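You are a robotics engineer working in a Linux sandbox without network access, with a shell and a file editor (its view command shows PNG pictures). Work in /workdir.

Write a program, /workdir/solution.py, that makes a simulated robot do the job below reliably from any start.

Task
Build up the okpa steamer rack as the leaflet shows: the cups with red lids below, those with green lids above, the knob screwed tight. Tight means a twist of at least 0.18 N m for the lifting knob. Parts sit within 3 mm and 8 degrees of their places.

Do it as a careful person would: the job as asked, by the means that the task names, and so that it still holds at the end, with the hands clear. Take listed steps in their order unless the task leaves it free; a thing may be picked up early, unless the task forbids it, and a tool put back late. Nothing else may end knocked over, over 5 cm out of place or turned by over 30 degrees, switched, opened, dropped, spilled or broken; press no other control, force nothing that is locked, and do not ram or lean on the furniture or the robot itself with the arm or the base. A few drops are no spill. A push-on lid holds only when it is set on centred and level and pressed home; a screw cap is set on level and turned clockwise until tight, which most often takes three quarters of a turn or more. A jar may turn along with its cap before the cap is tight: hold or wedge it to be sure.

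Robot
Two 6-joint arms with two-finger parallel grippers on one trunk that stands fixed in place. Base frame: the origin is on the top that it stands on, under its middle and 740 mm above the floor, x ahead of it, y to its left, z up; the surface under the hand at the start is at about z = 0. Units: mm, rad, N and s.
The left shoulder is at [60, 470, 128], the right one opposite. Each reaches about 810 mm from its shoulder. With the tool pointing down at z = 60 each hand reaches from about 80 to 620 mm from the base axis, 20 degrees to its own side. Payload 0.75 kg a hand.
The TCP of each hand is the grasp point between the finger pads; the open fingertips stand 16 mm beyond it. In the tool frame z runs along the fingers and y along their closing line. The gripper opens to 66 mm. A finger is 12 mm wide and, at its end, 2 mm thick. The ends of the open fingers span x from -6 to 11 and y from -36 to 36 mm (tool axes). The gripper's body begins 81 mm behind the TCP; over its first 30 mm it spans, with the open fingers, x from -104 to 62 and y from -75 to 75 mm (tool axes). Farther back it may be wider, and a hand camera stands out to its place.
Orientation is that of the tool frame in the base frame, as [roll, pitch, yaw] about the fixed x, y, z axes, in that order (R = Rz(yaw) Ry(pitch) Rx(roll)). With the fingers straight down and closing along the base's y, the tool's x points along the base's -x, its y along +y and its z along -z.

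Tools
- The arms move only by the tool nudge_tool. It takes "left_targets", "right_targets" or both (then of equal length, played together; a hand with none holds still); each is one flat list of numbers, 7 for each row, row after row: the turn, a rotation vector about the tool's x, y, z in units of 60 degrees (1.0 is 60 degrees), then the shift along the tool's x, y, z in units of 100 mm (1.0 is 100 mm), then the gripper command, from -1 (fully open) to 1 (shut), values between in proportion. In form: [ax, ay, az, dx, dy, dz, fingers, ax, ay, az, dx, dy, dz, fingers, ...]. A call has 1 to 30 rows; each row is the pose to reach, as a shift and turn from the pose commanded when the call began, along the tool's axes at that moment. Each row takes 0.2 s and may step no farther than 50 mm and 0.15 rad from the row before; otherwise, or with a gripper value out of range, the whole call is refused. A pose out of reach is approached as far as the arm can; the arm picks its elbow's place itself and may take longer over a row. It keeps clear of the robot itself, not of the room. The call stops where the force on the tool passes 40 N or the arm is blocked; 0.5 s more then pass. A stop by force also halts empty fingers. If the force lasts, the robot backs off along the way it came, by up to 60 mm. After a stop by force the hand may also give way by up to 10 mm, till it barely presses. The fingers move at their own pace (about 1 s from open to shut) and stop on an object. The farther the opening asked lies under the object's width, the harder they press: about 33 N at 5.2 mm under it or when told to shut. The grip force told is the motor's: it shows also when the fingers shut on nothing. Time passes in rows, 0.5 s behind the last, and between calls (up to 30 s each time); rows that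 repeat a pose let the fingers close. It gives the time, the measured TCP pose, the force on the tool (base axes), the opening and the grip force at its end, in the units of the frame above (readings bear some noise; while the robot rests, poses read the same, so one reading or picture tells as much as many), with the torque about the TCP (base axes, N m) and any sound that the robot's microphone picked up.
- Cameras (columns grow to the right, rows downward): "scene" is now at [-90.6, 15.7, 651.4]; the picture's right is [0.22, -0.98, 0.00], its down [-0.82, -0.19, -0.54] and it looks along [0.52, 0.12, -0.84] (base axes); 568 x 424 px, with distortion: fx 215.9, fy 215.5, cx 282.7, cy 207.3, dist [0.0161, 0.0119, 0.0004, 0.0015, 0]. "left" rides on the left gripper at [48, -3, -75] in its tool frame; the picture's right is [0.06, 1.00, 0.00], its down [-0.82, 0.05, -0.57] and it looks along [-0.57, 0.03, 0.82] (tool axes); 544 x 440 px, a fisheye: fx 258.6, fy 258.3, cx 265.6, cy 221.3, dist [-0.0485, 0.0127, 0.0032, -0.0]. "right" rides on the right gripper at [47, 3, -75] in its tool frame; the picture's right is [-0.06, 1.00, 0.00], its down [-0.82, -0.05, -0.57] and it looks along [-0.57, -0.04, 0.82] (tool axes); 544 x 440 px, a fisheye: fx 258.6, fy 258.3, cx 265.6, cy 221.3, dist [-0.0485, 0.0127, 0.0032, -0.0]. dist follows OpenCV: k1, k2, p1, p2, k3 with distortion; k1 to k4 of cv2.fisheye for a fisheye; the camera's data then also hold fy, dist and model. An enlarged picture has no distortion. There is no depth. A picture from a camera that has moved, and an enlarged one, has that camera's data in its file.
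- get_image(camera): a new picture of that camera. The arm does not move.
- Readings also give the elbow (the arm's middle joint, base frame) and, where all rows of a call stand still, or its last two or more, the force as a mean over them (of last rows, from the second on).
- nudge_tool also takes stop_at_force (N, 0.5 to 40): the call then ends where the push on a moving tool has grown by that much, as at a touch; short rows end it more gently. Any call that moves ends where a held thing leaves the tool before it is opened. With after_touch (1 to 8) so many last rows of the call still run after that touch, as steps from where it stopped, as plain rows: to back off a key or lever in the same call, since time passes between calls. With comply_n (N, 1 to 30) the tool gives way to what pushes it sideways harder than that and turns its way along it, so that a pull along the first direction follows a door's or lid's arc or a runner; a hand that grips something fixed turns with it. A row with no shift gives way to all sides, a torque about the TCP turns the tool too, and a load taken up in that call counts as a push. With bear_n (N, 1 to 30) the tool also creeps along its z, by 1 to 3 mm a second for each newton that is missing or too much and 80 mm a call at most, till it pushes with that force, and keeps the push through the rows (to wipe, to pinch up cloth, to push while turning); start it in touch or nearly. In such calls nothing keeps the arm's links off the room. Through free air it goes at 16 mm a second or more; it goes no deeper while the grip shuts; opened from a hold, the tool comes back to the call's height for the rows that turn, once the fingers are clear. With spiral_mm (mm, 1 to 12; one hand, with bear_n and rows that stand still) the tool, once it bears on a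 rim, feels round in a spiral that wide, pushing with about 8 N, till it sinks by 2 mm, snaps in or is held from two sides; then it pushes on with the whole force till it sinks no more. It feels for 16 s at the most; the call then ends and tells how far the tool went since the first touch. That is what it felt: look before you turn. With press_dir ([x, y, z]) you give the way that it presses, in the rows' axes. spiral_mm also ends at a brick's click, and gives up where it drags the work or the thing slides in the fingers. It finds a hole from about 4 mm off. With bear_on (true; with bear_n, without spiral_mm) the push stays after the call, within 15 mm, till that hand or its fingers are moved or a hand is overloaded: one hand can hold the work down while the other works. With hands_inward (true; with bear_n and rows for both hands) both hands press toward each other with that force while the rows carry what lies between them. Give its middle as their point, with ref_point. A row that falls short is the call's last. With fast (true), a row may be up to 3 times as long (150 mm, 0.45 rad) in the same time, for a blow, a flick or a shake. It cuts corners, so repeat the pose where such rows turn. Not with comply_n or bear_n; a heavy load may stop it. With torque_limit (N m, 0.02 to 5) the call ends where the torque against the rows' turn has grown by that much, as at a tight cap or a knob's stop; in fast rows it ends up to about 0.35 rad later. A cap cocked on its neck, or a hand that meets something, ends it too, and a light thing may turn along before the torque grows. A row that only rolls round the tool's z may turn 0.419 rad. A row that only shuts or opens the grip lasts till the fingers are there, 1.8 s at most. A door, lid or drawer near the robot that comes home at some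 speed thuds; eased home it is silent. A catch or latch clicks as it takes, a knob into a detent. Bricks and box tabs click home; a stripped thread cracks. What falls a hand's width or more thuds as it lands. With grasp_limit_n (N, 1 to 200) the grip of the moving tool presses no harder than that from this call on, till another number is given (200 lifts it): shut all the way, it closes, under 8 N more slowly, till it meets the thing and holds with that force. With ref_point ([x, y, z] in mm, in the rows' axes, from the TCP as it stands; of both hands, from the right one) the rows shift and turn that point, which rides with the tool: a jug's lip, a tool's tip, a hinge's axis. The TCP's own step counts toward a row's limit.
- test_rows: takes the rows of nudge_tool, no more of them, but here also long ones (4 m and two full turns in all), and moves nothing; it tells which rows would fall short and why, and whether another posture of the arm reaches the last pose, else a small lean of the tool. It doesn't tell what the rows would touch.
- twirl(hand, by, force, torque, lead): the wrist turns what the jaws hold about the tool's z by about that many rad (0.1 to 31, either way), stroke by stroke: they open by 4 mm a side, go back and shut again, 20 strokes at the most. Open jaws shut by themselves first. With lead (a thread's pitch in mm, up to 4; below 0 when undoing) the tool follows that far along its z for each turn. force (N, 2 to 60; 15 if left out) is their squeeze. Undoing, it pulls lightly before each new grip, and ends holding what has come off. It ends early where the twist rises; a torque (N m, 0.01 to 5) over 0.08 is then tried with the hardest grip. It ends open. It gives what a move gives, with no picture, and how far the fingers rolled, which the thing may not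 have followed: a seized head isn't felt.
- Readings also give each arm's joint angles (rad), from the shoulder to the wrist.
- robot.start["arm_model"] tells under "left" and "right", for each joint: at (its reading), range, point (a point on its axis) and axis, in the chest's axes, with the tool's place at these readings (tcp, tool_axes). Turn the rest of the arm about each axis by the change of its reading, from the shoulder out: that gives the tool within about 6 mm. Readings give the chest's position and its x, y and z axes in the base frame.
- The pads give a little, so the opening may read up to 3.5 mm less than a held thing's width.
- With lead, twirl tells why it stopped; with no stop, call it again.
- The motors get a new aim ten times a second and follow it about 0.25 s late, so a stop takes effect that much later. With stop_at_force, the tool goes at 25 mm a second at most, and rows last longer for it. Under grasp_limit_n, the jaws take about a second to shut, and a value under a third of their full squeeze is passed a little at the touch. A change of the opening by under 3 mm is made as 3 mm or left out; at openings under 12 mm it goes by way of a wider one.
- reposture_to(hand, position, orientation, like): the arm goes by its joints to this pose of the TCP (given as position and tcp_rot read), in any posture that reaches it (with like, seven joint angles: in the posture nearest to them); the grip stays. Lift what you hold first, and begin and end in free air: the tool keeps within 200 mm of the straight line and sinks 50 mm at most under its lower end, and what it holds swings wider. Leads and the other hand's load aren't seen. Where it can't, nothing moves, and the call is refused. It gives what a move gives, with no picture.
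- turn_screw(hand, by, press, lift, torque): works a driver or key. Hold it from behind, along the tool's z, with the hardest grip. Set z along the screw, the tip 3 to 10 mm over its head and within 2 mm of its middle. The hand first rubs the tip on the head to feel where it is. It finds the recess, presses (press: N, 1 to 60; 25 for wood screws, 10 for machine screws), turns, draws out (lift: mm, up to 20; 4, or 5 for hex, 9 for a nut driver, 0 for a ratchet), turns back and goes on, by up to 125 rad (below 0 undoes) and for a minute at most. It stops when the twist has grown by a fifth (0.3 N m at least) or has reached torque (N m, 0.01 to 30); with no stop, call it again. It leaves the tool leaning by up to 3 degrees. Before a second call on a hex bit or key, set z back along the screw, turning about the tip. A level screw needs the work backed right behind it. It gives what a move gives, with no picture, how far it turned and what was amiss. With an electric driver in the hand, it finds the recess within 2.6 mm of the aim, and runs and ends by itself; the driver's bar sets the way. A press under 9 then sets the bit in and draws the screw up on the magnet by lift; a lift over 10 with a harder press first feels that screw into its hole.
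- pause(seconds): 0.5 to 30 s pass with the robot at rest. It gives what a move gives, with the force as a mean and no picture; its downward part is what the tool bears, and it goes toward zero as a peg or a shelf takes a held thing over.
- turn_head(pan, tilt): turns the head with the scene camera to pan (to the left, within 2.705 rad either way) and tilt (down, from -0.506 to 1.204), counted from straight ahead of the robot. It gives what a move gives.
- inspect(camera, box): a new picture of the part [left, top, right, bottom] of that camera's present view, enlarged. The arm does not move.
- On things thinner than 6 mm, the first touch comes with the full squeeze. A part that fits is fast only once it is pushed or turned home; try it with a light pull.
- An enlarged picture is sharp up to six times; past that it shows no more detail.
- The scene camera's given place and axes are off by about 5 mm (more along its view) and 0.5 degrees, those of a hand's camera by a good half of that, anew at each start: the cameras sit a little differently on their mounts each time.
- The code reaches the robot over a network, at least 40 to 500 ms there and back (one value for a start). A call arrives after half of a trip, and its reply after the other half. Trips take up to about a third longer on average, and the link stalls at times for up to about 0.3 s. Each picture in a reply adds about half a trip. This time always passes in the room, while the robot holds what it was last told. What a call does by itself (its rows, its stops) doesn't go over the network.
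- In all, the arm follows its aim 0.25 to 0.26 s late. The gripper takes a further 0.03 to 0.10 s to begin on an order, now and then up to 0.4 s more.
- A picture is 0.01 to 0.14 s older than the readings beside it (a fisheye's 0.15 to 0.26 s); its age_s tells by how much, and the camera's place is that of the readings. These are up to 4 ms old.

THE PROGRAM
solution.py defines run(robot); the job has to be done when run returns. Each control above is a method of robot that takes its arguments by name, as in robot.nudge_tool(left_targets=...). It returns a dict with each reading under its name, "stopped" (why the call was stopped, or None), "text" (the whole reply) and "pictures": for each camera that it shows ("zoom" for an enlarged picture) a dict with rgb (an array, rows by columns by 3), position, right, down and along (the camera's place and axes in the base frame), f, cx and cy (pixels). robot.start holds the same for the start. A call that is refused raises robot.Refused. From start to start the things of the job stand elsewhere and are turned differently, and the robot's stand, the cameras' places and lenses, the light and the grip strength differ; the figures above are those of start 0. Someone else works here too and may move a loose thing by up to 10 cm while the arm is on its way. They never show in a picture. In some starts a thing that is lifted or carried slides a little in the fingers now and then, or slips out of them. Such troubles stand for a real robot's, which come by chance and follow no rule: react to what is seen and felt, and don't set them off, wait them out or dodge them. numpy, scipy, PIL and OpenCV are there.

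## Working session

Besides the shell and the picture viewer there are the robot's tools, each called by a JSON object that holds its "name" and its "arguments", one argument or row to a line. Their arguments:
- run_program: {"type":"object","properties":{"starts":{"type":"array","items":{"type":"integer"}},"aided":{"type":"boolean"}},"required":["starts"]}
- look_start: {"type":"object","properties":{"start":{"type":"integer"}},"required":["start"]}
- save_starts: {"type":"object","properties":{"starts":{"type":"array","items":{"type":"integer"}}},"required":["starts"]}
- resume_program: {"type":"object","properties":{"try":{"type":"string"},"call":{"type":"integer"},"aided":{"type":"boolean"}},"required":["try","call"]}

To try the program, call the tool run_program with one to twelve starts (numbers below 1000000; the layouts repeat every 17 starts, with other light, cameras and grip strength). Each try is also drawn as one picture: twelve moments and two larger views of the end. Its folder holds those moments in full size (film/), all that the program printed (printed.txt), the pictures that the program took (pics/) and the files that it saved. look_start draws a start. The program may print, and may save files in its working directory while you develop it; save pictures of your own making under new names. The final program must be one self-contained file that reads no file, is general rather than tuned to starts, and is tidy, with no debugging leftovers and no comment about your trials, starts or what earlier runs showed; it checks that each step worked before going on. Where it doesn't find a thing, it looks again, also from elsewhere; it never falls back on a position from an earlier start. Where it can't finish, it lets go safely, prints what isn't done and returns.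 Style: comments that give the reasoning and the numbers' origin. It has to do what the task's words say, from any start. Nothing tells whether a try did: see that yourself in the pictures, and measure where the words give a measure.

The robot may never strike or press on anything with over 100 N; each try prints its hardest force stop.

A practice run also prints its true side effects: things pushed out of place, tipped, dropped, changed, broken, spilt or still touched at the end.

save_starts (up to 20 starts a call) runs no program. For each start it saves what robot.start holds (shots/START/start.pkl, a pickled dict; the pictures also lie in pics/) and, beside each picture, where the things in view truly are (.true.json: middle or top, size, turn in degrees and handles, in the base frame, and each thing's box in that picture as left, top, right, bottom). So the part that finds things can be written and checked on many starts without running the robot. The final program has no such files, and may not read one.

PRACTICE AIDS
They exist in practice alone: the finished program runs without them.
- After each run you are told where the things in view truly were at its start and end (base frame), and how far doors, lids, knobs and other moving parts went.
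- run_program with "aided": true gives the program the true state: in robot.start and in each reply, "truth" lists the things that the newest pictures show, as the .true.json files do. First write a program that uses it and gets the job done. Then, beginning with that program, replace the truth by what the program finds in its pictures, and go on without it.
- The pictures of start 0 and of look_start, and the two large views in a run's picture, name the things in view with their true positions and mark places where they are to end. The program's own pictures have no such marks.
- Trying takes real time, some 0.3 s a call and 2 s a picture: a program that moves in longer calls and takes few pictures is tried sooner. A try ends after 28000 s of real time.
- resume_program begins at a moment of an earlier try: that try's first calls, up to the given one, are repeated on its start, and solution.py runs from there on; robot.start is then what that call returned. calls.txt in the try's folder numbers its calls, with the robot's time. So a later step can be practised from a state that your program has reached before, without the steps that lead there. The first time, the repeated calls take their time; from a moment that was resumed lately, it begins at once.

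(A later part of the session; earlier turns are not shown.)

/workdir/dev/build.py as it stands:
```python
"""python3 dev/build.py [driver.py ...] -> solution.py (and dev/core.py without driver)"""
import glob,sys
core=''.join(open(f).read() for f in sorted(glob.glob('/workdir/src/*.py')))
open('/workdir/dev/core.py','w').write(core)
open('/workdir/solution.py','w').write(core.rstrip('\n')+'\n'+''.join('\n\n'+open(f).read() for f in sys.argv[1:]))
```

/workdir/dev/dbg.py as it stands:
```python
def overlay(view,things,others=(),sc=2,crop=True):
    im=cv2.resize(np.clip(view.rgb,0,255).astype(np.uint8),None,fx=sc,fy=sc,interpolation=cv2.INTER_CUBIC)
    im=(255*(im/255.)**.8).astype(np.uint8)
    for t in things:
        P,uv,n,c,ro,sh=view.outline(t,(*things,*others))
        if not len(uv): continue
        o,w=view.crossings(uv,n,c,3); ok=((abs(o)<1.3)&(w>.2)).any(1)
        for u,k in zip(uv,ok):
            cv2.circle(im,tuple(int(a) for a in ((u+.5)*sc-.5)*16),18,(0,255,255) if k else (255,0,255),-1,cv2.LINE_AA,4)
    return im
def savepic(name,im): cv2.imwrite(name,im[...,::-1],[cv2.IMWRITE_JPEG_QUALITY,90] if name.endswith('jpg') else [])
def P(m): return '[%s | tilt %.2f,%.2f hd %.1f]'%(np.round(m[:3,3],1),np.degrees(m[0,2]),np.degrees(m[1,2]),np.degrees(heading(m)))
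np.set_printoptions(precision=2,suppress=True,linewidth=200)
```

{"name": "run_program", "arguments": {
  "starts": [115],
  "aided": true
}}

```text
start 115: the program ran to its end; ended at 969 s after 725 calls; force stops 0; side effects: none; picture: runs/035_start115/film.png
truly, at the start (base frame, mm): steamer stand middle [328.0, 171.0, 80.0], turned 166.0 degrees; steamer tier middle [418.0, 490.0, 24.0], turned -90.0 degrees; red okpa cup middle [152.0, 603.0, 25.0], turned 16.0 degrees; red okpa cup middle [238.0, -165.0, 35.0], turned 130.0 degrees; red okpa cup middle [275.0, 341.0, 35.0], turned -50.0 degrees; red okpa cup middle [334.0, 45.0, 25.0], turned -165.0 degrees; steamer tier middle [443.0, -248.0, 24.0], turned -59.0 degrees; green okpa cup middle [151.0, -266.0, 26.0], turned -146.0 degrees; green okpa cup middle [144.0, 312.0, 26.0], turned -174.0 degrees; green okpa cup middle [154.0, -16.0, 25.0], turned -117.0 degrees; green okpa cup middle [380.0, 328.0, 35.0], turned 93.0 degrees; spacer sleeve middle [490.0, 205.0, 20.0], turned -113.0 degrees; lifting knob middle [464.0, -53.0, 23.0], turned -39.0 degrees; right cup board middle [360.0, -150.0, 5.0], turned -90.0 degrees; steamer leaflet middle [640.0, 245.0, 133.0], turned -89.0 degrees; left cup board middle [360.0, 450.0, 5.0], turned -90.0 degrees
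truly, at the end (base frame, mm): steamer stand middle [329.0, 170.0, 80.0], turned 166.0 degrees; steamer tier middle [329.0, 170.0, 60.0], turned -105.0 degrees; red okpa cup middle [358.0, 119.0, 44.0], turned 156.0 degrees; red okpa cup middle [278.0, 139.0, 44.0], turned -151.0 degrees; red okpa cup middle [299.0, 221.0, 44.0], turned -60.0 degrees; steamer tier middle [329.0, 170.0, 130.0], turned 75.0 degrees; green okpa cup middle [360.0, 119.0, 114.0], turned 85.0 degrees; green okpa cup middle [280.0, 140.0, 114.0], turned -174.0 degrees; green okpa cup middle [379.0, 199.0, 114.0], turned -74.0 degrees; green okpa cup middle [299.0, 220.0, 114.0], turned 76.0 degrees; lifting knob middle [329.0, 170.0, 159.0], turned -48.0 degrees; left cup board middle [360.0, 450.0, 5.0], turned -90.0 degrees; yellow t-shirt middle [300.0, 744.0, 35.0], its own corners (two of the hem, then the upper outer ends) [[295.0, 663.0, 2.0], [277.0, 739.0, 1.0], [398.0, 761.0, 1.0], [227.0, 683.0, 3.0]], the middle of its top edge [352.0, 836.0, 2.0], 17% lying open; right cup board middle [360.0, -150.0, 5.0], turned -90.0 degrees; steamer leaflet middle [640.0, 245.0, 133.0], turned -89.0 degrees
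[148] Looking again: staged on tier (known).
[186] Looking again: staged on red cup (forgotten).
[278] Looking again: staged on red cup (known).
[375] Looking again: staged on sleeve (forgotten).
[431] Looking again: staged on tier (forgotten).
[487] Looking again: staged on green cup (forgotten).
[656] Looking again: staged on knob (known).
[725] The rack is built and its knob is tight.
[725] real 2187 cpu 203
```

```bash
cd /workdir && python3 dev/build.py dev/dbg.py dev/rec.py dev/x8.py && tail -3 solution.py && grep -c staged solution.py
```

```text
        _run(rec)
    finally:
        twirl_log(rec); print('real %.0f cpu %.0f'%(time.time()-T0,time.process_time())); finish()
0
```

{"name": "run_program", "arguments": {
  "starts": [120,121,122,123,124,125,126,127,128,129,130,132],
  "aided": false
}}

```text
start 120: the program ran to its end; ended at 1739 s after 1338 calls; force stops 0; side effects: none; picture: runs/036_start120/film.png
truly, at the start (base frame, mm): steamer stand middle [336.0, 68.0, 80.0], turned -82.0 degrees; steamer tier middle [414.0, 421.0, 24.0], turned 89.0 degrees; red okpa cup middle [87.0, 333.0, 26.0], turned -81.0 degrees; red okpa cup middle [248.0, -199.0, 35.0], turned 171.0 degrees; red okpa cup middle [115.0, 219.0, 26.0], turned 32.0 degrees; red okpa cup middle [488.0, -35.0, 26.0], turned -78.0 degrees; steamer tier middle [414.0, -372.0, 24.0], turned -175.0 degrees; green okpa cup middle [251.0, -337.0, 35.0], turned 130.0 degrees; green okpa cup middle [271.0, 356.0, 35.0], turned -178.0 degrees; green okpa cup middle [234.0, -110.0, 35.0], turned 26.0 degrees; green okpa cup middle [397.0, 226.0, 35.0], turned 85.0 degrees; spacer sleeve middle [475.0, 269.0, 29.0], turned -175.0 degrees; lifting knob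 middle [387.0, -163.0, 23.0], turned -96.0 degrees; yellow t-shirt middle [300.0, 644.0, 35.0], its own corners (two of the hem, then the upper outer ends) [[295.0, 563.0, 2.0], [277.0, 639.0, 1.0], [398.0, 660.0, 1.0], [227.0, 583.0, 3.0]], the middle of its top edge [353.0, 736.0, 2.0], 17% lying open; right cup board middle [354.0, -251.0, 5.0], turned -90.0 degrees; left cup board middle [360.0, 350.0, 5.0], turned -90.0 degrees
truly, at the end (base frame, mm): steamer stand middle [339.0, 66.0, 80.0], turned -84.0 degrees; steamer tier middle [339.0, 66.0, 60.0], turned 8.0 degrees; red okpa cup middle [375.0, 114.0, 44.0], turned 6.0 degrees; red okpa cup middle [303.0, 19.0, 44.0], turned 179.0 degrees; red okpa cup middle [291.0, 103.0, 44.0], turned 64.0 degrees; red okpa cup middle [387.0, 31.0, 44.0], turned -49.0 degrees; steamer tier middle [339.0, 66.0, 130.0], turned -173.0 degrees; green okpa cup middle [386.0, 30.0, 114.0], turned 100.0 degrees; green okpa cup middle [374.0, 113.0, 114.0], turned 164.0 degrees; green okpa cup middle [303.0, 20.0, 114.0], turned -22.0 degrees; green okpa cup middle [291.0, 103.0, 114.0], turned 50.0 degrees; lifting knob middle [339.0, 66.0, 159.0], turned -46.0 degrees; left cup board middle [360.0, 350.0, 5.0], turned -90.0 degrees; yellow t-shirt middle [300.0, 644.0, 35.0], its own corners (two of the hem, then the upper outer ends) [[295.0, 563.0, 2.0], [277.0, 639.0, 1.0], [398.0, 660.0, 1.0], [227.0, 583.0, 3.0]], the middle of its top edge [353.0, 736.0, 2.0], 17% lying open; right cup board middle [354.0, -251.0, 5.0], turned -90.0 degrees
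[351] Looking again: the green cup is no longer where it was.
[621] Looking again: the knob does not go onto the rod.
[692] Looking again: the knob does not go onto the rod.
[791] Looking again: the knob does not go onto the rod.
[853] Looking again: the knob does not go onto the rod.
[958] Looking again: the knob does not go onto the rod.
[1042] Looking again: the knob does not go onto the rod.
[1237] Looking again: the right arm stopped short: out of reach.
[1338] The rack is built and its knob is tight.
[1338] real 3721 cpu 321

start 121: the program ran to its end; ended at 918 s after 614 calls; force stops 0; side effects: none; picture: runs/036_start121/film.png
truly, at the start (base frame, mm): steamer stand middle [293.0, 74.0, 80.0], turned 3.0 degrees; steamer tier middle [466.0, 395.0, 24.0], turned -84.0 degrees; red okpa cup middle [250.0, 460.0, 35.0], turned 62.0 degrees; red okpa cup middle [228.0, -261.0, 35.0], turned 130.0 degrees; red okpa cup middle [162.0, 233.0, 26.0], turned 119.0 degrees; red okpa cup middle [481.0, 48.0, 26.0], turned -66.0 degrees; steamer tier middle [432.0, -328.0, 24.0], turned 26.0 degrees; green okpa cup middle [227.0, -349.0, 35.0], turned 90.0 degrees; green okpa cup middle [118.0, 328.0, 26.0], turned -85.0 degrees; green okpa cup middle [205.0, -130.0, 35.0], turned 128.0 degrees; green okpa cup middle [501.0, -56.0, 26.0], turned -90.0 degrees; spacer sleeve middle [468.0, 153.0, 20.0], turned 5.0 degrees; lifting knob middle [423.0, -86.0, 14.0], turned -46.0 degrees; right cup board middle [350.0, -247.0, 5.0], turned -90.0 degrees; steamer leaflet middle [640.0, 50.0, 133.0], turned -90.0 degrees; left cup board middle [351.0, 341.0, 5.0], turned -88.0 degrees
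truly, at the end (base frame, mm): steamer stand middle [294.0, 73.0, 80.0], turned 3.0 degrees; steamer tier middle [294.0, 73.0, 60.0], turned -178.0 degrees; red okpa cup middle [338.0, 33.0, 44.0], turned 62.0 degrees; red okpa cup middle [254.0, 30.0, 44.0], turned 177.0 degrees; red okpa cup middle [250.0, 113.0, 44.0], turned 132.0 degrees; steamer tier middle [294.0, 73.0, 130.0], turned 92.0 degrees; green okpa cup middle [333.0, 117.0, 114.0], turned 73.0 degrees; green okpa cup middle [251.0, 114.0, 114.0], turned -79.0 degrees; green okpa cup middle [338.0, 33.0, 114.0], turned 82.0 degrees; green okpa cup middle [254.0, 29.0, 114.0], turned -60.0 degrees; lifting knob middle [294.0, 73.0, 159.0], turned -68.0 degrees; yellow t-shirt middle [300.0, 644.0, 35.0], its own corners (two of the hem, then the upper outer ends) [[295.0, 563.0, 2.0], [277.0, 639.0, 1.0], [398.0, 660.0, 1.0], [227.0, 583.0, 3.0]], the middle of its top edge [353.0, 736.0, 2.0], 17% lying open; left cup board middle [351.0, 341.0, 5.0], turned -88.0 degrees; right cup board middle [350.0, -247.0, 5.0], turned -91.0 degrees
[614] The rack is built and its knob is tight.
[614] real 2060 cpu 164

start 122: the program ran to its end; ended at 1028 s after 612 calls; force stops 0; side effects: none; picture: runs/036_start122/film.png
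truly, at the start (base frame, mm): steamer stand middle [311.0, 136.0, 80.0], turned 25.0 degrees; steamer tier middle [418.0, 490.0, 24.0], turned -90.0 degrees; red okpa cup middle [211.0, 587.0, 35.0], turned 1.0 degrees; red okpa cup middle [259.0, -102.0, 35.0], turned -155.0 degrees; red okpa cup middle [101.0, 317.0, 26.0], turned -3.0 degrees; red okpa cup middle [489.0, 88.0, 26.0], turned 173.0 degrees; steamer tier middle [443.0, -281.0, 24.0], turned 174.0 degrees; green okpa cup middle [133.0, -242.0, 26.0], turned 129.0 degrees; green okpa cup middle [213.0, 450.0, 35.0], turned 58.0 degrees; green okpa cup middle [103.0, -23.0, 26.0], turned 113.0 degrees; green okpa cup middle [373.0, 270.0, 25.0], turned -179.0 degrees; spacer sleeve middle [426.0, 279.0, 13.0], turned 0.0 degrees; lifting knob middle [393.0, -60.0, 23.0], turned 149.0 degrees; right cup board middle [360.0, -150.0, 5.0], turned -90.0 degrees; steamer leaflet middle [639.0, 170.0, 133.0], turned -89.0 degrees; left cup board middle [360.0, 450.0, 5.0], turned -90.0 degrees
truly, at the end (base frame, mm): steamer stand middle [312.0, 135.0, 80.0], turned 25.0 degrees; steamer tier middle [311.0, 136.0, 60.0], turned -154.0 degrees; red okpa cup middle [256.0, 156.0, 44.0], turned -117.0 degrees; red okpa cup middle [368.0, 117.0, 44.0], turned 147.0 degrees; red okpa cup middle [330.0, 191.0, 44.0], turned 76.0 degrees; red okpa cup middle [292.0, 81.0, 44.0], turned -172.0 degrees; steamer tier middle [312.0, 136.0, 130.0], turned -64.0 degrees; green okpa cup middle [368.0, 116.0, 114.0], turned 80.0 degrees; green okpa cup middle [439.0, 204.0, 26.0], turned -38.0 degrees; green okpa cup middle [292.0, 80.0, 114.0], turned 135.0 degrees; green okpa cup middle [255.0, 155.0, 114.0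], turned -59.0 degrees; lifting knob middle [312.0, 135.0, 159.0], turned 175.0 degrees; left cup board middle [360.0, 450.0, 5.0], turned -90.0 degrees; yellow t-shirt middle [300.0, 744.0, 35.0], its own corners (two of the hem, then the upper outer ends) [[295.0, 663.0, 2.0], [277.0, 739.0, 1.0], [398.0, 761.0, 1.0], [227.0, 683.0, 3.0]], the middle of its top edge [352.0, 836.0, 2.0], 17% lying open; right cup board middle [360.0, -150.0, 5.0], turned -90.0 degrees
[612] The rack is built and its knob is tight.
[612] real 2218 cpu 179

start 123: the program ran to its end; ended at 900 s after 595 calls; force stops 0; side effects: none; picture: runs/036_start123/film.png
truly, at the start (base frame, mm): steamer stand middle [330.0, 50.0, 80.0], turned -90.0 degrees; steamer tier middle [418.0, 390.0, 24.0], turned -90.0 degrees; red okpa cup middle [32.0, 301.0, 26.0], turned -176.0 degrees; red okpa cup middle [270.0, -268.0, 35.0], turned 149.0 degrees; red okpa cup middle [130.0, 233.0, 26.0], turned 121.0 degrees; red okpa cup middle [483.0, 55.0, 26.0], turned -9.0 degrees; steamer tier middle [479.0, -290.0, 24.0], turned -5.0 degrees; green okpa cup middle [238.0, -353.0, 35.0], turned 90.0 degrees; green okpa cup middle [265.0, 377.0, 35.0], turned 63.0 degrees; green okpa cup middle [152.0, -110.0, 25.0], turned -99.0 degrees; green okpa cup middle [330.0, 190.0, 30.0], turned 33.0 degrees; spacer sleeve middle [489.0, 143.0, 20.0], turned -111.0 degrees; lifting knob middle [507.0, -134.0, 23.0], turned 110.0 degrees; steamer leaflet middle [640.0, 50.0, 133.0], turned -90.0 degrees; right cup board middle [360.0, -250.0, 5.0], turned -90.0 degrees; left cup board middle [360.0, 350.0, 5.0], turned -90.0 degrees
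truly, at the end (base frame, mm): steamer stand middle [332.0, 50.0, 80.0], turned -90.0 degrees; steamer tier middle [332.0, 50.0, 60.0], turned -90.0 degrees; red okpa cup middle [373.0, 91.0, 44.0], turned -26.0 degrees; red okpa cup middle [373.0, 7.0, 44.0], turned 76.0 degrees; red okpa cup middle [290.0, 91.0, 44.0], turned 141.0 degrees; red okpa cup middle [290.0, 8.0, 44.0], turned -9.0 degrees; steamer tier middle [331.0, 50.0, 130.0], turned 90.0 degrees; green okpa cup middle [291.0, 8.0, 114.0], turned 59.0 degrees; green okpa cup middle [290.0, 92.0, 114.0], turned 11.0 degrees; green okpa cup middle [375.0, 9.0, 114.0], turned 171.0 degrees; green okpa cup middle [372.0, 93.0, 114.0], turned 51.0 degrees; lifting knob middle [332.0, 50.0, 159.0], turned 100.0 degrees; left cup board middle [360.0, 350.0, 5.0], turned -90.0 degrees; yellow t-shirt middle [300.0, 644.0, 35.0], its own corners (two of the hem, then the upper outer ends) [[295.0, 563.0, 2.0], [277.0, 639.0, 1.0], [398.0, 661.0, 1.0], [227.0, 583.0, 3.0]], the middle of its top edge [352.0, 736.0, 2.0], 17% lying open; right cup board middle [360.0, -254.0, 5.0], turned -91.0 degrees
[101] Looking again: the tier is no longer where it was.
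[361] Looking again: the left arm stopped short: stopped in row 7 (left hand): the held thing left the tool; the commanded pose is now the measured one.
[595] The rack is built and its knob is tight.
[595] real 1941 cpu 167

start 124: the program ran to its end; ended at 887 s after 586 calls; force stops 0; side effects: none; picture: runs/036_start124/film.png
truly, at the start (base frame, mm): steamer stand middle [323.0, 22.0, 80.0], turned -105.0 degrees; steamer tier middle [434.0, 389.0, 24.0], turned 167.0 degrees; red okpa cup middle [259.0, 260.0, 35.0], turned 30.0 degrees; red okpa cup middle [238.0, -265.0, 35.0], turned 130.0 degrees; red okpa cup middle [256.0, 375.0, 35.0], turned 170.0 degrees; red okpa cup middle [493.0, -44.0, 26.0], turned -97.0 degrees; steamer tier middle [467.0, -346.0, 24.0], turned -25.0 degrees; green okpa cup middle [211.0, -366.0, 35.0], turned 149.0 degrees; green okpa cup middle [103.0, 263.0, 26.0], turned 91.0 degrees; green okpa cup middle [238.0, -177.0, 35.0], turned 170.0 degrees; green okpa cup middle [359.0, 167.0, 25.0], turned 3.0 degrees; spacer sleeve middle [491.0, 50.0, 20.0], turned 0.0 degrees; lifting knob middle [461.0, -153.0, 23.0], turned -94.0 degrees; right cup board middle [360.0, -250.0, 5.0], turned -90.0 degrees; left cup board middle [360.0, 350.0, 5.0], turned -90.0 degrees; yellow t-shirt middle [300.0, 644.0, 35.0], its own corners (two of the hem, then the upper outer ends) [[295.0, 563.0, 2.0], [277.0, 639.0, 1.0], [398.0, 660.0, 1.0], [227.0, 583.0, 3.0]], the middle of its top edge [353.0, 736.0, 2.0], 17% lying open
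truly, at the end (base frame, mm): steamer stand middle [328.0, 26.0, 80.0], turned -105.0 degrees; steamer tier middle [328.0, 26.0, 60.0], turned 75.0 degrees; red okpa cup middle [299.0, 77.0, 44.0], turned 17.0 degrees; red okpa cup middle [277.0, -5.0, 44.0], turned 178.0 degrees; red okpa cup middle [380.0, 57.0, 44.0], turned 175.0 degrees; red okpa cup middle [358.0, -25.0, 44.0], turned -62.0 degrees; steamer tier middle [329.0, 26.0, 130.0], turned 75.0 degrees; green okpa cup middle [359.0, -25.0, 114.0], turned 109.0 degrees; green okpa cup middle [299.0, 78.0, 114.0], turned 106.0 degrees; green okpa cup middle [277.0, -4.0, 114.0], turned 177.0 degrees; green okpa cup middle [379.0, 57.0, 114.0], turned -7.0 degrees; lifting knob middle [328.0, 26.0, 159.0], turned -104.0 degrees; left cup board middle [360.0, 350.0, 5.0], turned -90.0 degrees; yellow t-shirt middle [300.0, 644.0, 35.0], its own corners (two of the hem, then the upper outer ends) [[295.0, 563.0, 2.0], [277.0, 639.0, 1.0], [398.0, 660.0, 1.0], [227.0, 583.0, 3.0]], the middle of its top edge [353.0, 736.0, 2.0], 17% lying open; right cup board middle [360.0, -250.0, 5.0], turned -90.0 degrees
[586] The rack is built and its knob is tight.
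[586] real 1899 cpu 167

start 125: the program ran to its end; ended at 783 s after 560 calls; force stops 0; side effects: none; picture: runs/036_start125/film.png
truly, at the start (base frame, mm): steamer stand middle [268.0, 22.0, 80.0], turned 4.0 degrees; steamer tier middle [462.0, 390.0, 24.0], turned 92.0 degrees; red okpa cup middle [249.0, 438.0, 35.0], turned -176.0 degrees; red okpa cup middle [238.0, -265.0, 35.0], turned 130.0 degrees; red okpa cup middle [205.0, 220.0, 35.0], turned -25.0 degrees; red okpa cup middle [352.0, -146.0, 35.0], turned 21.0 degrees; steamer tier middle [469.0, -350.0, 24.0], turned 126.0 degrees; green okpa cup middle [238.0, -353.0, 35.0], turned 90.0 degrees; green okpa cup middle [85.0, 284.0, 26.0], turned 80.0 degrees; green okpa cup middle [92.0, -111.0, 26.0], turned -44.0 degrees; green okpa cup middle [322.0, 240.0, 35.0], turned -146.0 degrees; spacer sleeve middle [469.0, 148.0, 20.0], turned -48.0 degrees; lifting knob middle [481.0, -14.0, 14.0], turned 110.0 degrees; right cup board middle [360.0, -250.0, 5.0], turned -90.0 degrees; steamer leaflet middle [643.0, 51.0, 133.0], turned -89.0 degrees; left cup board middle [350.0, 345.0, 5.0], turned -86.0 degrees
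truly, at the end (base frame, mm): steamer stand middle [270.0, 21.0, 80.0], turned 4.0 degrees; steamer tier middle [270.0, 21.0, 60.0], turned 4.0 degrees; red okpa cup middle [313.0, -18.0, 44.0], turned 83.0 degrees; red okpa cup middle [225.0, 61.0, 44.0], turned -58.0 degrees; red okpa cup middle [230.0, -23.0, 44.0], turned 51.0 degrees; steamer tier middle [270.0, 21.0, 130.0], turned -176.0 degrees; green okpa cup middle [315.0, -17.0, 114.0], turned 73.0 degrees; green okpa cup middle [309.0, 65.0, 114.0], turned 50.0 degrees; green okpa cup middle [231.0, -23.0, 114.0], turned -65.0 degrees; green okpa cup middle [226.0, 60.0, 114.0], turned -174.0 degrees; lifting knob middle [270.0, 21.0, 159.0], turned 89.0 degrees; yellow t-shirt middle [300.0, 644.0, 35.0], its own corners (two of the hem, then the upper outer ends) [[295.0, 563.0, 2.0], [277.0, 639.0, 1.0], [398.0, 660.0, 1.0], [227.0, 583.0, 3.0]], the middle of its top edge [353.0, 736.0, 2.0], 17% lying open; left cup board middle [350.0, 345.0, 5.0], turned -86.0 degrees; right cup board middle [360.0, -250.0, 5.0], turned -90.0 degrees
[137] Looking again: the red cup is no longer where it was.
[560] The rack is built and its knob is tight.
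[560] real 1735 cpu 163

start 126: the program ran to its end; ended at 854 s after 594 calls; force stops 0; side effects: none; picture: runs/036_start126/film.png
truly, at the start (base frame, mm): steamer stand middle [346.0, -25.0, 80.0], turned 157.0 degrees; steamer tier middle [454.0, 297.0, 24.0], turned 2.0 degrees; red okpa cup middle [23.0, 119.0, 26.0], turned 49.0 degrees; red okpa cup middle [260.0, -372.0, 35.0], turned 11.0 degrees; red okpa cup middle [235.0, 216.0, 35.0], turned -68.0 degrees; red okpa cup middle [323.0, -168.0, 25.0], turned 171.0 degrees; steamer tier middle [496.0, -401.0, 24.0], turned -101.0 degrees; green okpa cup middle [267.0, -460.0, 35.0], turned 58.0 degrees; green okpa cup middle [79.0, 288.0, 26.0], turned 94.0 degrees; green okpa cup middle [136.0, -237.0, 26.0], turned 48.0 degrees; green okpa cup middle [324.0, 147.0, 35.0], turned -150.0 degrees; spacer sleeve middle [498.0, 72.0, 20.0], turned -76.0 degrees; lifting knob middle [409.0, -225.0, 23.0], turned -126.0 degrees; yellow t-shirt middle [300.0, 544.0, 35.0], its own corners (two of the hem, then the upper outer ends) [[295.0, 463.0, 2.0], [277.0, 539.0, 1.0], [398.0, 560.0, 1.0], [227.0, 483.0, 3.0]], the middle of its top edge [353.0, 636.0, 2.0], 17% lying open; left cup board middle [360.0, 250.0, 5.0], turned -90.0 degrees; right cup board middle [360.0, -350.0, 5.0], turned -90.0 degrees
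truly, at the end (base frame, mm): steamer stand middle [348.0, -25.0, 80.0], turned 156.0 degrees; steamer tier middle [348.0, -25.0, 130.0], turned -24.0 degrees; red okpa cup middle [403.0, -3.0, 44.0], turned 115.0 degrees; red okpa cup middle [292.0, -47.0, 44.0], turned 74.0 degrees; red okpa cup middle [327.0, 31.0, 44.0], turned -68.0 degrees; red okpa cup middle [370.0, -81.0, 44.0], turned 145.0 degrees; steamer tier middle [348.0, -25.0, 60.0], turned -23.0 degrees; green okpa cup middle [370.0, -80.0, 114.0], turned 105.0 degrees; green okpa cup middle [403.0, -4.0, 114.0], turned -167.0 degrees; green okpa cup middle [293.0, -46.0, 114.0], turned 109.0 degrees; green okpa cup middle [328.0, 30.0, 114.0], turned -156.0 degrees; lifting knob middle [348.0, -25.0, 159.0], turned -136.0 degrees; yellow t-shirt middle [300.0, 544.0, 35.0], its own corners (two of the hem, then the upper outer ends) [[295.0, 463.0, 2.0], [277.0, 539.0, 1.0], [398.0, 560.0, 1.0], [227.0, 483.0, 3.0]], the middle of its top edge [353.0, 636.0, 2.0], 17% lying open; right cup board middle [360.0, -350.0, 5.0], turned -90.0 degrees; left cup board middle [360.0, 250.0, 5.0], turned -90.0 degrees
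[435] Looking again: the green cup is no longer where it was.
[594] The rack is built and its knob is tight.
[594] real 1864 cpu 174

start 127: the program ran to its end; ended at 951 s after 558 calls; force stops 0; side effects: none; picture: runs/036_start127/film.png
truly, at the start (base frame, mm): steamer stand middle [333.0, 128.0, 80.0], turned 104.0 degrees; steamer tier middle [499.0, 429.0, 24.0], turned 7.0 degrees; red okpa cup middle [241.0, 535.0, 35.0], turned -50.0 degrees; red okpa cup middle [238.0, -215.0, 35.0], turned 130.0 degrees; red okpa cup middle [91.0, 258.0, 26.0], turned 162.0 degrees; red okpa cup middle [479.0, -117.0, 35.0], turned 55.0 degrees; steamer tier middle [412.0, -316.0, 24.0], turned -4.0 degrees; green okpa cup middle [238.0, -303.0, 35.0], turned 90.0 degrees; green okpa cup middle [225.0, 431.0, 35.0], turned 162.0 degrees; green okpa cup middle [163.0, -71.0, 25.0], turned 95.0 degrees; green okpa cup middle [495.0, 53.0, 26.0], turned -85.0 degrees; spacer sleeve middle [484.0, 188.0, 20.0], turned -42.0 degrees; lifting knob middle [477.0, -20.0, 14.0], turned 160.0 degrees; right cup board middle [360.0, -200.0, 5.0], turned -90.0 degrees; steamer leaflet middle [640.0, 100.0, 133.0], turned -90.0 degrees; left cup board middle [336.0, 405.0, 5.0], turned -91.0 degrees
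truly, at the end (base frame, mm): steamer stand middle [335.0, 128.0, 80.0], turned 100.0 degrees; steamer tier middle [335.0, 128.0, 60.0], turned -80.0 degrees; red okpa cup middle [385.0, 94.0, 44.0], turned 44.0 degrees; red okpa cup middle [287.0, 162.0, 44.0], turned 162.0 degrees; red okpa cup middle [303.0, 80.0, 44.0], turned 97.0 degrees; steamer tier middle [335.0, 128.0, 130.0], turned 100.0 degrees; green okpa cup middle [302.0, 79.0, 114.0], turned 157.0 degrees; green okpa cup middle [287.0, 162.0, 114.0], turned 117.0 degrees; green okpa cup middle [368.0, 177.0, 114.0], turned 172.0 degrees; green okpa cup middle [384.0, 94.0, 114.0], turned -70.0 degrees; lifting knob middle [335.0, 128.0, 159.0], turned 121.0 degrees; left cup board middle [336.0, 405.0, 5.0], turned -91.0 degrees; yellow t-shirt middle [300.0, 694.0, 35.0], its own corners (two of the hem, then the upper outer ends) [[295.0, 613.0, 2.0], [277.0, 689.0, 1.0], [398.0, 710.0, 1.0], [227.0, 633.0, 3.0]], the middle of its top edge [353.0, 786.0, 2.0], 17% lying open; right cup board middle [360.0, -200.0, 5.0], turned -90.0 degrees
[558] The rack is built and its knob is tight.
[558] real 2009 cpu 146

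start 128: the program ran to its end; ended at 885 s after 613 calls; force stops 0; side effects: none; picture: runs/036_start128/film.png
truly, at the start (base frame, mm): steamer stand middle [269.0, 69.0, 80.0], turned 27.0 degrees; steamer tier middle [504.0, 416.0, 24.0], turned 2.0 degrees; red okpa cup middle [273.0, 478.0, 35.0], turned 149.0 degrees; red okpa cup middle [231.0, -259.0, 35.0], turned 129.0 degrees; red okpa cup middle [170.0, 246.0, 26.0], turned 46.0 degrees; red okpa cup middle [348.0, -65.0, 25.0], turned 179.0 degrees; steamer tier middle [419.0, -391.0, 24.0], turned 95.0 degrees; green okpa cup middle [230.0, -347.0, 35.0], turned 89.0 degrees; green okpa cup middle [81.0, 299.0, 26.0], turned -96.0 degrees; green okpa cup middle [233.0, -135.0, 35.0], turned 164.0 degrees; green okpa cup middle [329.0, 248.0, 35.0], turned -149.0 degrees; spacer sleeve middle [466.0, -19.0, 20.0], turned 60.0 degrees; lifting knob middle [498.0, -116.0, 23.0], turned 149.0 degrees; right cup board middle [353.0, -245.0, 5.0], turned -91.0 degrees; steamer leaflet middle [641.0, 76.0, 133.0], turned -91.0 degrees; left cup board middle [363.0, 352.0, 5.0], turned -89.0 degrees
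truly, at the end (base frame, mm): steamer stand middle [271.0, 68.0, 80.0], turned 27.0 degrees; steamer tier middle [271.0, 68.0, 130.0], turned -64.0 degrees; red okpa cup middle [327.0, 50.0, 44.0], turned 89.0 degrees; red okpa cup middle [252.0, 12.0, 44.0], turned -178.0 degrees; red okpa cup middle [214.0, 87.0, 44.0], turned 125.0 degrees; steamer tier middle [271.0, 68.0, 60.0], turned -153.0 degrees; green okpa cup middle [325.0, 50.0, 114.0], turned 61.0 degrees; green okpa cup middle [214.0, 88.0, 114.0], turned -78.0 degrees; green okpa cup middle [252.0, 11.0, 114.0], turned -151.0 degrees; green okpa cup middle [290.0, 124.0, 114.0], turned -163.0 degrees; lifting knob middle [271.0, 68.0, 159.0], turned 158.0 degrees; left cup board middle [363.0, 352.0, 5.0], turned -89.0 degrees; yellow t-shirt middle [300.0, 644.0, 35.0], its own corners (two of the hem, then the upper outer ends) [[295.0, 563.0, 2.0], [277.0, 639.0, 1.0], [398.0, 661.0, 1.0], [227.0, 583.0, 3.0]], the middle of its top edge [352.0, 736.0, 2.0], 17% lying open; right cup board middle [353.0, -245.0, 5.0], turned -91.0 degrees
[613] The rack is built and its knob is tight.
[613] real 2021 cpu 161

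start 129: the program ran to its end; ended at 161 s after 90 calls; force stops 0; side effects: none; picture: runs/036_start129/film.png
truly, at the start (base frame, mm): steamer stand middle [274.0, -39.0, 80.0], turned 4.0 degrees; steamer tier middle [444.0, 298.0, 24.0], turned -180.0 degrees; red okpa cup middle [276.0, 244.0, 35.0], turned -113.0 degrees; red okpa cup middle [240.0, -367.0, 35.0], turned -142.0 degrees; red okpa cup middle [33.0, 331.0, 26.0], turned 79.0 degrees; red okpa cup middle [356.0, -228.0, 35.0], turned 2.0 degrees; steamer tier middle [445.0, -404.0, 24.0], turned -12.0 degrees; green okpa cup middle [252.0, -459.0, 35.0], turned -115.0 degrees; green okpa cup middle [75.0, 167.0, 26.0], turned 152.0 degrees; green okpa cup middle [211.0, -223.0, 35.0], turned -95.0 degrees; green okpa cup middle [365.0, 134.0, 35.0], turned -30.0 degrees; spacer sleeve middle [489.0, 77.0, 20.0], turned 175.0 degrees; lifting knob middle [489.0, 4.0, 14.0], turned -97.0 degrees; yellow t-shirt middle [300.0, 544.0, 35.0], its own corners (two of the hem, then the upper outer ends) [[295.0, 463.0, 2.0], [277.0, 539.0, 1.0], [398.0, 560.0, 1.0], [227.0, 483.0, 3.0]], the middle of its top edge [353.0, 636.0, 2.0], 17% lying open; right cup board middle [347.0, -340.0, 5.0], turned -90.0 degrees; left cup board middle [365.0, 256.0, 5.0], turned -89.0 degrees
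truly, at the end (base frame, mm): steamer stand middle [274.0, -39.0, 80.0], turned 4.0 degrees; steamer tier middle [444.0, 298.0, 24.0], turned -180.0 degrees; red okpa cup middle [276.0, 244.0, 35.0], turned -113.0 degrees; red okpa cup middle [240.0, -367.0, 35.0], turned -142.0 degrees; red okpa cup middle [33.0, 331.0, 26.0], turned 79.0 degrees; red okpa cup middle [356.0, -228.0, 35.0], turned 2.0 degrees; steamer tier middle [445.0, -404.0, 24.0], turned -12.0 degrees; green okpa cup middle [252.0, -459.0, 35.0], turned -115.0 degrees; green okpa cup middle [75.0, 167.0, 26.0], turned 152.0 degrees; green okpa cup middle [211.0, -223.0, 35.0], turned -95.0 degrees; green okpa cup middle [365.0, 134.0, 35.0], turned -30.0 degrees; spacer sleeve middle [489.0, 77.0, 20.0], turned 175.0 degrees; lifting knob middle [489.0, 4.0, 14.0], turned -97.0 degrees; yellow t-shirt middle [300.0, 544.0, 35.0], its own corners (two of the hem, then the upper outer ends) [[295.0, 463.0, 2.0], [277.0, 539.0, 1.0], [398.0, 560.0, 1.0], [227.0, 483.0, 3.0]], the middle of its top edge [353.0, 636.0, 2.0], 17% lying open; left cup board middle [365.0, 256.0, 5.0], turned -89.0 degrees; right cup board middle [347.0, -340.0, 5.0], turned -90.0 degrees
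[82] Looking again: there is no free way for the right arm.
[83] Looking again: there is no free way for the right arm.
[84] Looking again: there is no free way for the right arm.
[85] Looking again: there is no free way for the right arm.
[86] Looking again: there is no free way for the right arm.
[87] Looking again: there is no free way for the right arm.
[88] Looking again: there is no free way for the right arm.
[89] Looking again: there is no free way for the right arm.
[90] Looking again: there is no free way for the right arm.
[90] The right hand could not be cleared: there is no free way for the right arm.
[90] Not done: tier, red cup, red cup, red cup, red cup, sleeve, tier, green cup, green cup, green cup, green cup, knob, tightening the knob.
[90] real 386 cpu 57

start 130: the program ran to its end; ended at 932 s after 543 calls; force stops 0; side effects: none; picture: runs/036_start130/film.png
truly, at the start (base frame, mm): steamer stand middle [290.0, 144.0, 80.0], turned -64.0 degrees; steamer tier middle [418.0, 490.0, 24.0], turned -90.0 degrees; red okpa cup middle [260.0, 553.0, 35.0], turned -15.0 degrees; red okpa cup middle [238.0, -165.0, 35.0], turned 130.0 degrees; red okpa cup middle [207.0, 445.0, 35.0], turned 96.0 degrees; red okpa cup middle [336.0, -55.0, 35.0], turned -119.0 degrees; steamer tier middle [425.0, -267.0, 24.0], turned 103.0 degrees; green okpa cup middle [107.0, -245.0, 26.0], turned 24.0 degrees; green okpa cup middle [135.0, 338.0, 26.0], turned 176.0 degrees; green okpa cup middle [112.0, -34.0, 26.0], turned -1.0 degrees; green okpa cup middle [412.0, 333.0, 35.0], turned 83.0 degrees; spacer sleeve middle [484.0, 73.0, 20.0], turned 156.0 degrees; lifting knob middle [506.0, -28.0, 23.0], turned -68.0 degrees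; right cup board middle [360.0, -150.0, 5.0], turned -90.0 degrees; steamer leaflet middle [649.0, 124.0, 133.0], turned -90.0 degrees; left cup board middle [360.0, 450.0, 5.0], turned -90.0 degrees
truly, at the end (base frame, mm): steamer stand middle [292.0, 143.0, 80.0], turned -64.0 degrees; steamer tier middle [292.0, 144.0, 60.0], turned -154.0 degrees; red okpa cup middle [236.0, 164.0, 44.0], turned -98.0 degrees; red okpa cup middle [347.0, 124.0, 44.0], turned 98.0 degrees; red okpa cup middle [272.0, 88.0, 44.0], turned -73.0 degrees; steamer tier middle [291.0, 143.0, 130.0], turned -155.0 degrees; green okpa cup middle [347.0, 123.0, 114.0], turned -30.0 degrees; green okpa cup middle [235.0, 164.0, 114.0], turned 173.0 degrees; green okpa cup middle [272.0, 88.0, 114.0], turned 19.0 degrees; green okpa cup middle [312.0, 199.0, 114.0], turned 54.0 degrees; lifting knob middle [292.0, 143.0, 159.0], turned -43.0 degrees; left cup board middle [360.0, 450.0, 5.0], turned -90.0 degrees; yellow t-shirt middle [300.0, 744.0, 35.0], its own corners (two of the hem, then the upper outer ends) [[295.0, 663.0, 2.0], [277.0, 739.0, 1.0], [398.0, 760.0, 1.0], [227.0, 683.0, 3.0]], the middle of its top edge [353.0, 836.0, 2.0], 17% lying open; right cup board middle [360.0, -150.0, 5.0], turned -90.0 degrees
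[543] The rack is built and its knob is tight.
[543] real 2069 cpu 150

start 132: the program ran to its end; ended at 1129 s after 722 calls; force stops 0; side effects: none; picture: runs/036_start132/film.png
truly, at the start (base frame, mm): steamer stand middle [328.0, 171.0, 80.0], turned 166.0 degrees; steamer tier middle [418.0, 490.0, 24.0], turned -90.0 degrees; red okpa cup middle [152.0, 603.0, 25.0], turned 16.0 degrees; red okpa cup middle [238.0, -165.0, 35.0], turned 130.0 degrees; red okpa cup middle [275.0, 341.0, 35.0], turned -50.0 degrees; red okpa cup middle [334.0, 45.0, 25.0], turned -165.0 degrees; steamer tier middle [443.0, -248.0, 24.0], turned -59.0 degrees; green okpa cup middle [151.0, -266.0, 26.0], turned -146.0 degrees; green okpa cup middle [144.0, 312.0, 26.0], turned -174.0 degrees; green okpa cup middle [154.0, -16.0, 25.0], turned -117.0 degrees; green okpa cup middle [380.0, 328.0, 35.0], turned 93.0 degrees; spacer sleeve middle [490.0, 205.0, 20.0], turned -113.0 degrees; lifting knob middle [464.0, -53.0, 23.0], turned -39.0 degrees; right cup board middle [360.0, -150.0, 5.0], turned -90.0 degrees; steamer leaflet middle [640.0, 245.0, 133.0], turned -89.0 degrees; left cup board middle [360.0, 450.0, 5.0], turned -90.0 degrees
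truly, at the end (base frame, mm): steamer stand middle [330.0, 170.0, 80.0], turned 165.0 degrees; steamer tier middle [330.0, 170.0, 60.0], turned -105.0 degrees; red okpa cup middle [361.0, 119.0, 44.0], turned 180.0 degrees; red okpa cup middle [279.0, 140.0, 44.0], turned -156.0 degrees; red okpa cup middle [299.0, 220.0, 44.0], turned -65.0 degrees; steamer tier middle [330.0, 170.0, 130.0], turned 74.0 degrees; green okpa cup middle [358.0, 117.0, 114.0], turned 83.0 degrees; green okpa cup middle [279.0, 142.0, 114.0], turned -180.0 degrees; green okpa cup middle [381.0, 197.0, 114.0], turned -65.0 degrees; green okpa cup middle [301.0, 220.0, 114.0], turned 71.0 degrees; lifting knob middle [330.0, 170.0, 159.0], turned -55.0 degrees; left cup board middle [360.0, 450.0, 5.0], turned -90.0 degrees; yellow t-shirt middle [300.0, 744.0, 35.0], its own corners (two of the hem, then the upper outer ends) [[295.0, 663.0, 2.0], [277.0, 739.0, 1.0], [398.0, 761.0, 1.0], [227.0, 683.0, 3.0]], the middle of its top edge [352.0, 836.0, 2.0], 17% lying open; steamer leaflet middle [640.0, 245.0, 133.0], turned -89.0 degrees; right cup board middle [360.0, -150.0, 5.0], turned -90.0 degrees
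[103] Looking again: the tier is no longer where it was.
[477] Looking again: the left arm stopped short: stopped in row 8 (left hand): the held thing left the tool; the commanded pose is now the measured one.
[722] The rack is built and its knob is tight.
[722] real 2454 cpu 251
```

```bash
cd /workdir && python3 dev/build.py; grep -n "TAKE\|ACCEPT\|SOUND\|PRINT\|STOP" runs/036_start122/say.txt | cut -c1-170 | tail -22;  awk -F'[][]' '$2>=470' runs/036_start122/say.txt | cut -c1-230 | head -50
```

```text
43:[218] ACCEPT? red cup 0.98 [[-0.9  0.4 -0.3] | tilt 0.08,-0.76 hd 15.0]
44:[219] TAKE red cup left cost 2.7 at [[105.3 323.6  -1. ] | tilt -0.27,-0.32 hd -129.7] lean -15 t 361 real 734 cpu 98
53:[245] ACCEPT? red cup 0.99 [[ 0.  -0.3 -0.3] | tilt 0.09,-0.76 hd 15.0]
54:[245] TAKE red cup left cost 2.8 at [[260.5 -96.6   8.4] | tilt 0.06,-0.08 hd -51.2] lean 30 t 400 real 798 cpu 102
65:[275] ACCEPT? red cup 0.81 [[-0.3  1.1 -0.2] | tilt -0.35,-0.13 hd -45.0]
66:[275] TAKE green cup left cost 12.7 at [[374.1 297.6  21.5] | tilt -1.18,-55.42 hd -91.2] lean 65 t 443 real 905 cpu 114
74:[302] TAKE sleeve left cost 7.8 at [[426.6 262.5  15.4] | tilt -2.91,57.13 hd 92.9] lean -45 t 491 real 974 cpu 115
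92:[341] ACCEPT? sleeve 0.90 [[ 0.1  0.4 -0.1] | tilt 0.02,-0.11 hd -15.0]
93:[341] TAKE tier right cost 5.1 at [[ 442.6 -276.1    8.9] | tilt -0.06,-0.17 hd 83.9] lean 45 t 188 real 1075 cpu 124
114:[395] ACCEPT? tier 0.96 [[-0.6 -0.5  0.3] | tilt 0.06,0.07 hd 179.4]
115:[402] TAKE green cup left cost 0.9 at [[129.9 103.8  -0.2] | tilt 0.15,-0.14 hd -42.3] lean 0 t 564 real 1238 cpu 134
124:[431] ACCEPT? green cup 0.89 [[ 0.1 -1.  -0.6] | tilt 0.72,-0.81 hd 135.0]
125:[437] TAKE green cup left cost 1.8 at [[105.4 -16.1   1.2] | tilt -0.71,-0.49 hd -145.1] lean -15 t 694 real 1350 cpu 144
134:[464] ACCEPT? green cup 1.00 [[-0.  -0.3 -0.4] | tilt 1.18,-0.41 hd 30.0]
135:[467] TAKE green cup left cost 1.8 at [[217.6 455.6   8.6] | tilt 0.04,-0.18 hd -78.5] lean 0 t 740 real 1441 cpu 151
144:[493] ACCEPT? green cup 0.97 [[ 0.2 -0.7 -0.1] | tilt 0.48,-0.66 hd 30.0]
145:[494] TAKE green cup right cost 7.7 at [[ 133.4 -235.5    0.4] | tilt -0.55,-0.12 hd -167.5] lean 55 t 653 real 1530 cpu 158
154:[522] ACCEPT? green cup 0.91 [[-0.  -0.9  0.3] | tilt 0.43,-0.02 hd -60.0]
155:[522] TAKE knob right cost 5.6 at [[397.7 -55.9   4.3] | tilt -0.08,-0.03 hd -161.6] lean 45 t 829 real 1632 cpu 166
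169:[555] ACCEPT? knob 0.98 [[ 0.1 -0.2 -0.5] | tilt -0.00,-0.02 hd -134.9]
183:[612] PRINT The rack is built and its knob is tight.
184:[612] PRINT real 2218 cpu 179
[471] look l drift [0.6 0.6 1.4] [0.1 0.  0. ] | green cup 0.99 by [-0.2 -0.6  0.6] [ 0.1 -0.3 -0. ]
[474] look l drift [2.  0.2 1.2] [-0. -0.  0.] | green cup 0.98 by [-0.1 -0.1 -0. ] [-0.1  0.1 -0. ]
[479] look l drift [1.6 0.6 0.8] [0.  0.1 0. ] | load 1.00 by [-2.7  1.3 -0.7] [ 0.1 -0.8 -0. ]
[479] width 55.1
[483] look l drift [ 0.2 -0.6  0.2] [0.4 0.  0.1] | stand 0.90 by [ 0.  -0.  -0.1] [-0.1  0.1  0. ] hd 25.4 askew -1.1 true  | load 0.97 by [ 0.6 -1.1  0.4] [-0.1  0.6 -0.1]
[486] look l drift [ 0.1 -1.1  0.1] [ 0.1  0.3 -0.1] | stand 0.91 by [ 0.   0.  -0.2] [ 0. -0.  0.] hd 25.5 askew -1.0 true  | load 0.98 by [-0.3 -0.4 -0.1] [0.1 0.  0.1]
[489] look l drift [-0.  -0.3 -0.4] [0.3 0.4 0.1] | stand 0.94 by [ 0.4  0.1 -0. ] [ 0.  -0.1 -0.2] hd 25.3 askew -0.5 true  | load 0.90 by [0.6 0.3 0.7] [ 0.1  0.2 -0.1]
[493] look l drift [ 0.3 -0.2 -0.2] [0.2 0.  0.1] | stand 0.92 by [-0.1 -0.  -0.4] [-0.1  0.2  0.1] hd 25.4 askew -0.5 true  | green cup 0.97 by [-0.4  0.7 -0.7] [-0.5 -0.5  0.1]
[493] ACCEPT? green cup 0.97 [[ 0.2 -0.7 -0.1] | tilt 0.48,-0.66 hd 30.0]
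[494] TAKE green cup right cost 7.7 at [[ 133.4 -235.5    0.4] | tilt -0.55,-0.12 hd -167.5] lean 55 t 653 real 1530 cpu 158
[500] look r drift [-0.1  1.2  1. ] [ 0.1 -0.   0. ] | green cup 0.99 by [-0.5 -0.2  0.4] [-0.2  0.2 -0. ]
[503] look r drift [0.3 1.  1.7] [-0.3 -0.4 -0. ] | green cup 0.93 by [-0.2  0.2 -0. ] [0.3 0.3 0. ]
[508] look r drift [-0.1  0.9  1.9] [-0.  -0.5  0. ] | load 1.00 by [-2.  -0.2 -1.3] [-0.1  0.9  0.2]
[508] width 54.8
[512] look r drift [-0.4 -0.5 -0.2] [-0.2 -0.2 -0. ] | stand 0.91 by [-0.2  0.   0.1] [-0.   0.1  0.1] hd 25.4 askew -0.4 true  | load 0.96 by [2.3 1.1 0.5] [-0.1 -0.   0.2]
[515] look r drift [-0.6 -0.5  0.2] [-0.1 -0.3 -0.1] | stand 0.90 by [ 0.   0.  -0.2] [0. 0. 0.] hd 25.4 askew -0.5 true  | load 0.94 by [-0.2  0.2 -0.4] [ 0.3  0.  -0.2]
[518] look r drift [ 0.8 -0.4 -0.9] [-0.2 -0.2 -0.2] | stand 0.93 by [-0.1  0.1 -0.2] [0.1 0.1 0.1] hd 25.5 askew -0.6 true  | load 0.91 by [ 1.  -1.2  0.2] [ 0.2 -0.1  0. ]
[522] look r drift [-0.1 -0.8 -0.7] [-0.2 -0.2  0. ] | stand 0.94 by [-0.  -0.1 -0.1] [-0.  -0.  -0.2] hd 25.3 askew -0.4 true  | green cup 0.91 by [-0.5  0.9  0.3] [ 0.1 -0.4 -0. ]
[522] ACCEPT? green cup 0.91 [[-0.  -0.9  0.3] | tilt 0.43,-0.02 hd -60.0]
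[522] TAKE knob right cost 5.6 at [[397.7 -55.9   4.3] | tilt -0.08,-0.03 hd -161.6] lean 45 t 829 real 1632 cpu 166
[526] look r drift [ 0.5 -2.3 -0.8] [-0.1 -0.   0. ] | knob 0.91 by [-1.5 -0.1  1.9] [-0. -0. -0.]
[529] look r drift [ 1.6 -2.1 -1.7] [-0. -0.  0.] | knob 0.93 by [-0.2  0.2  0.2] [-0.1  0.  -0. ]
[534] look r drift [ 0.  0. -0.] [-0. -0.  0.] | load 0.97 by [-0.9  0.3 -0.6] [-0.3  0.1  0.3]
[534] width 33.5
[538] look r drift [ 0.1 -0.9 -1. ] [-0.2 -0.  -0.1] | stand 0.93 by [ 0.  0. -0.] [ 0.  0. -0.] hd 25.1 askew -0.0 true  | load 1.00 by [ 1.2 -0.5  0.2] [ 0.1  0.3 -0. ]
[540] dip 7 -> 8.6 [[ -0.4   0.6 169.5] | tilt -0.74,-0.68 hd -134.8] [0.5, 0.8, 3.1]
[542] look r drift [ 0.2 -0.7 -1.7] [-0.3 -0.  -0.1] | stand 0.93 by [-0.  0.  0.] [ 0.  0. -0.] hd 25.1 askew -0.0 true  | load 0.99 by [ 0.5 -0.1  0.4] [0.1 0.2 0. ]
[545] trim 3 [ 0.5 -0.8] [ 0.1  0.1 -0.1] -> [0.3 0.4] [ 0.2 -0.3  0.5]
[547] look r drift [ 0.2 -1.  -0.4] [-0.1 -0.1 -0.1] | stand 0.92 by [ 0.  -0.   0.1] [-0. -0. -0.] hd 25.1 askew -0.0 true  | load 0.97 by [-0.8 -0.1 -0.9] [ 0.1 -0.1  0.1]
[548] dip 8 -> 8.0 [[ -1.7  -1.2 158.5] | tilt 0.56,0.01 hd -135.7] [0.7, -2.0, 4.3]
[549] trim 1 [0.9 1.7] [ 0.2 -0.5  0.7] -> [-0.1 -0.5] [ 0.2  0.4 -0. ]
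[550] dip 8 -> 4.6 [[  0.7  -0.1 152.5] | tilt 0.11,0.66 hd -135.2] [-3.1, -5.5, 7.2]
[555] look r drift [-0.4 -0.9 -0.1] [-0.1 -0.1 -0. ] | stand 0.94 by [ 0.4  0.4 -0.1] [-0. -0.  0.] hd 25.1 askew 0.1 true  | knob 0.98 by [ 0.5  0.3 -0.6] [-0.  -0.   0.2]
[555] ACCEPT? knob 0.98 [[ 0.1 -0.2 -0.5] | tilt -0.00,-0.02 hd -134.9]
[561] look l drift [ 1.2 -0.1 -0.1] [ 0.1  0.2 -0. ] | stand 0.93 by [ 0. -0.  0.] [-0.  0. -0.] hd 25.1 askew 0.0 true  | knob 0.94 [[  0.2  -0.5 150.1] | tilt -0.01,0.02 hd -134.9]
[564] look l drift [ 0.4 -0.7 -0.7] [ 0.2  0.3 -0.1] | stand 0.94 by [ 0.  0. -0.] [-0.  0.  0.] hd 25.1 askew 0.0 true  | knob 0.96 [[  0.3  -0.5 149.9] | tilt -0.00,0.02 hd -134.9]
[569] roll 4.6 went 4.58 {'torque_limit': 0.12} False [[313.6 140.7 168.1] | tilt -0.06,-0.03 hd 1.3] 34.8 [-4.1, 2.7, -0.4] []
[573] roll 4.6 went 4.59 {'torque_limit': 0.12} False [[314.2 140.5 167.2] | tilt 0.03,0.04 hd 1.0] 33.5 [-2.9, 3.5, 1.4] []
[577] roll 4.6 went 4.58 {'torque_limit': 0.12} False [[315.1 140.1 166.8] | tilt 0.14,-0.09 hd 1.4] 34.3 [-1.0, -0.9, -0.2] []
[581] roll 4.6 went 4.59 {'torque_limit': 0.12} False [[314.2 140.6 165.7] | tilt -0.11,0.22 hd 0.9] 35.1 [-0.7, -0.5, -0.2] []
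[585] roll 4.6 went 4.59 {'torque_limit': 0.12} False [[314.2 140.6 165.7] | tilt -0.11,0.22 hd 1.2] 34.3 [-3.7, 3.5, 0.2] []
[589] roll 4.6 went 4.59 {'torque_limit': 0.12} False [[314.6 140.  165.7] | tilt 0.03,0.04 hd 1.0] 33.5 [-1.6, -1.0, 0.1] []
[593] roll 4.6 went 4.58 {'torque_limit': 0.12} False [[315.  140.2 164.9] | tilt -0.04,0.13 hd 1.5] 34.6 [-0.4, -3.2, 0.0] []
[597] roll 4.6 went 4.58 {'torque_limit': 0.12} False [[314.8 140.4 164.3] | tilt 0.02,0.25 hd 1.4] 35.1 [-2.0, 2.8, 0.4] []
[601] roll 4.6 went 1.34 {'torque_limit': 0.12} True [[313.7 139.7 164.9] | tilt -0.33,0.05 hd -172.8] 34.3 [-0.5, 1.0, 0.0] []
[603] look l drift [ 1.1  0.  -0.8] [-0.1  0.1  0.1] | stand 0.91 by [ 1.  -0.7 -0. ] [0.1 0.  0. ] hd 25.1 askew 0.1 true  | knob 0.98 [[  0.2  -0.1 143.8] | tilt -0.01,0.01 hd -134.8]
[606] roll 0.7 went 0.32 {'torque_limit': 0.35} True [[313.4 140.  164.9] | tilt -0.40,0.14 hd 169.2] 33.8 [-0.1, 1.3, -0.2] []
[612] PRINT The rack is built and its knob is tight.
[612] PRINT real 2218 cpu 179
```

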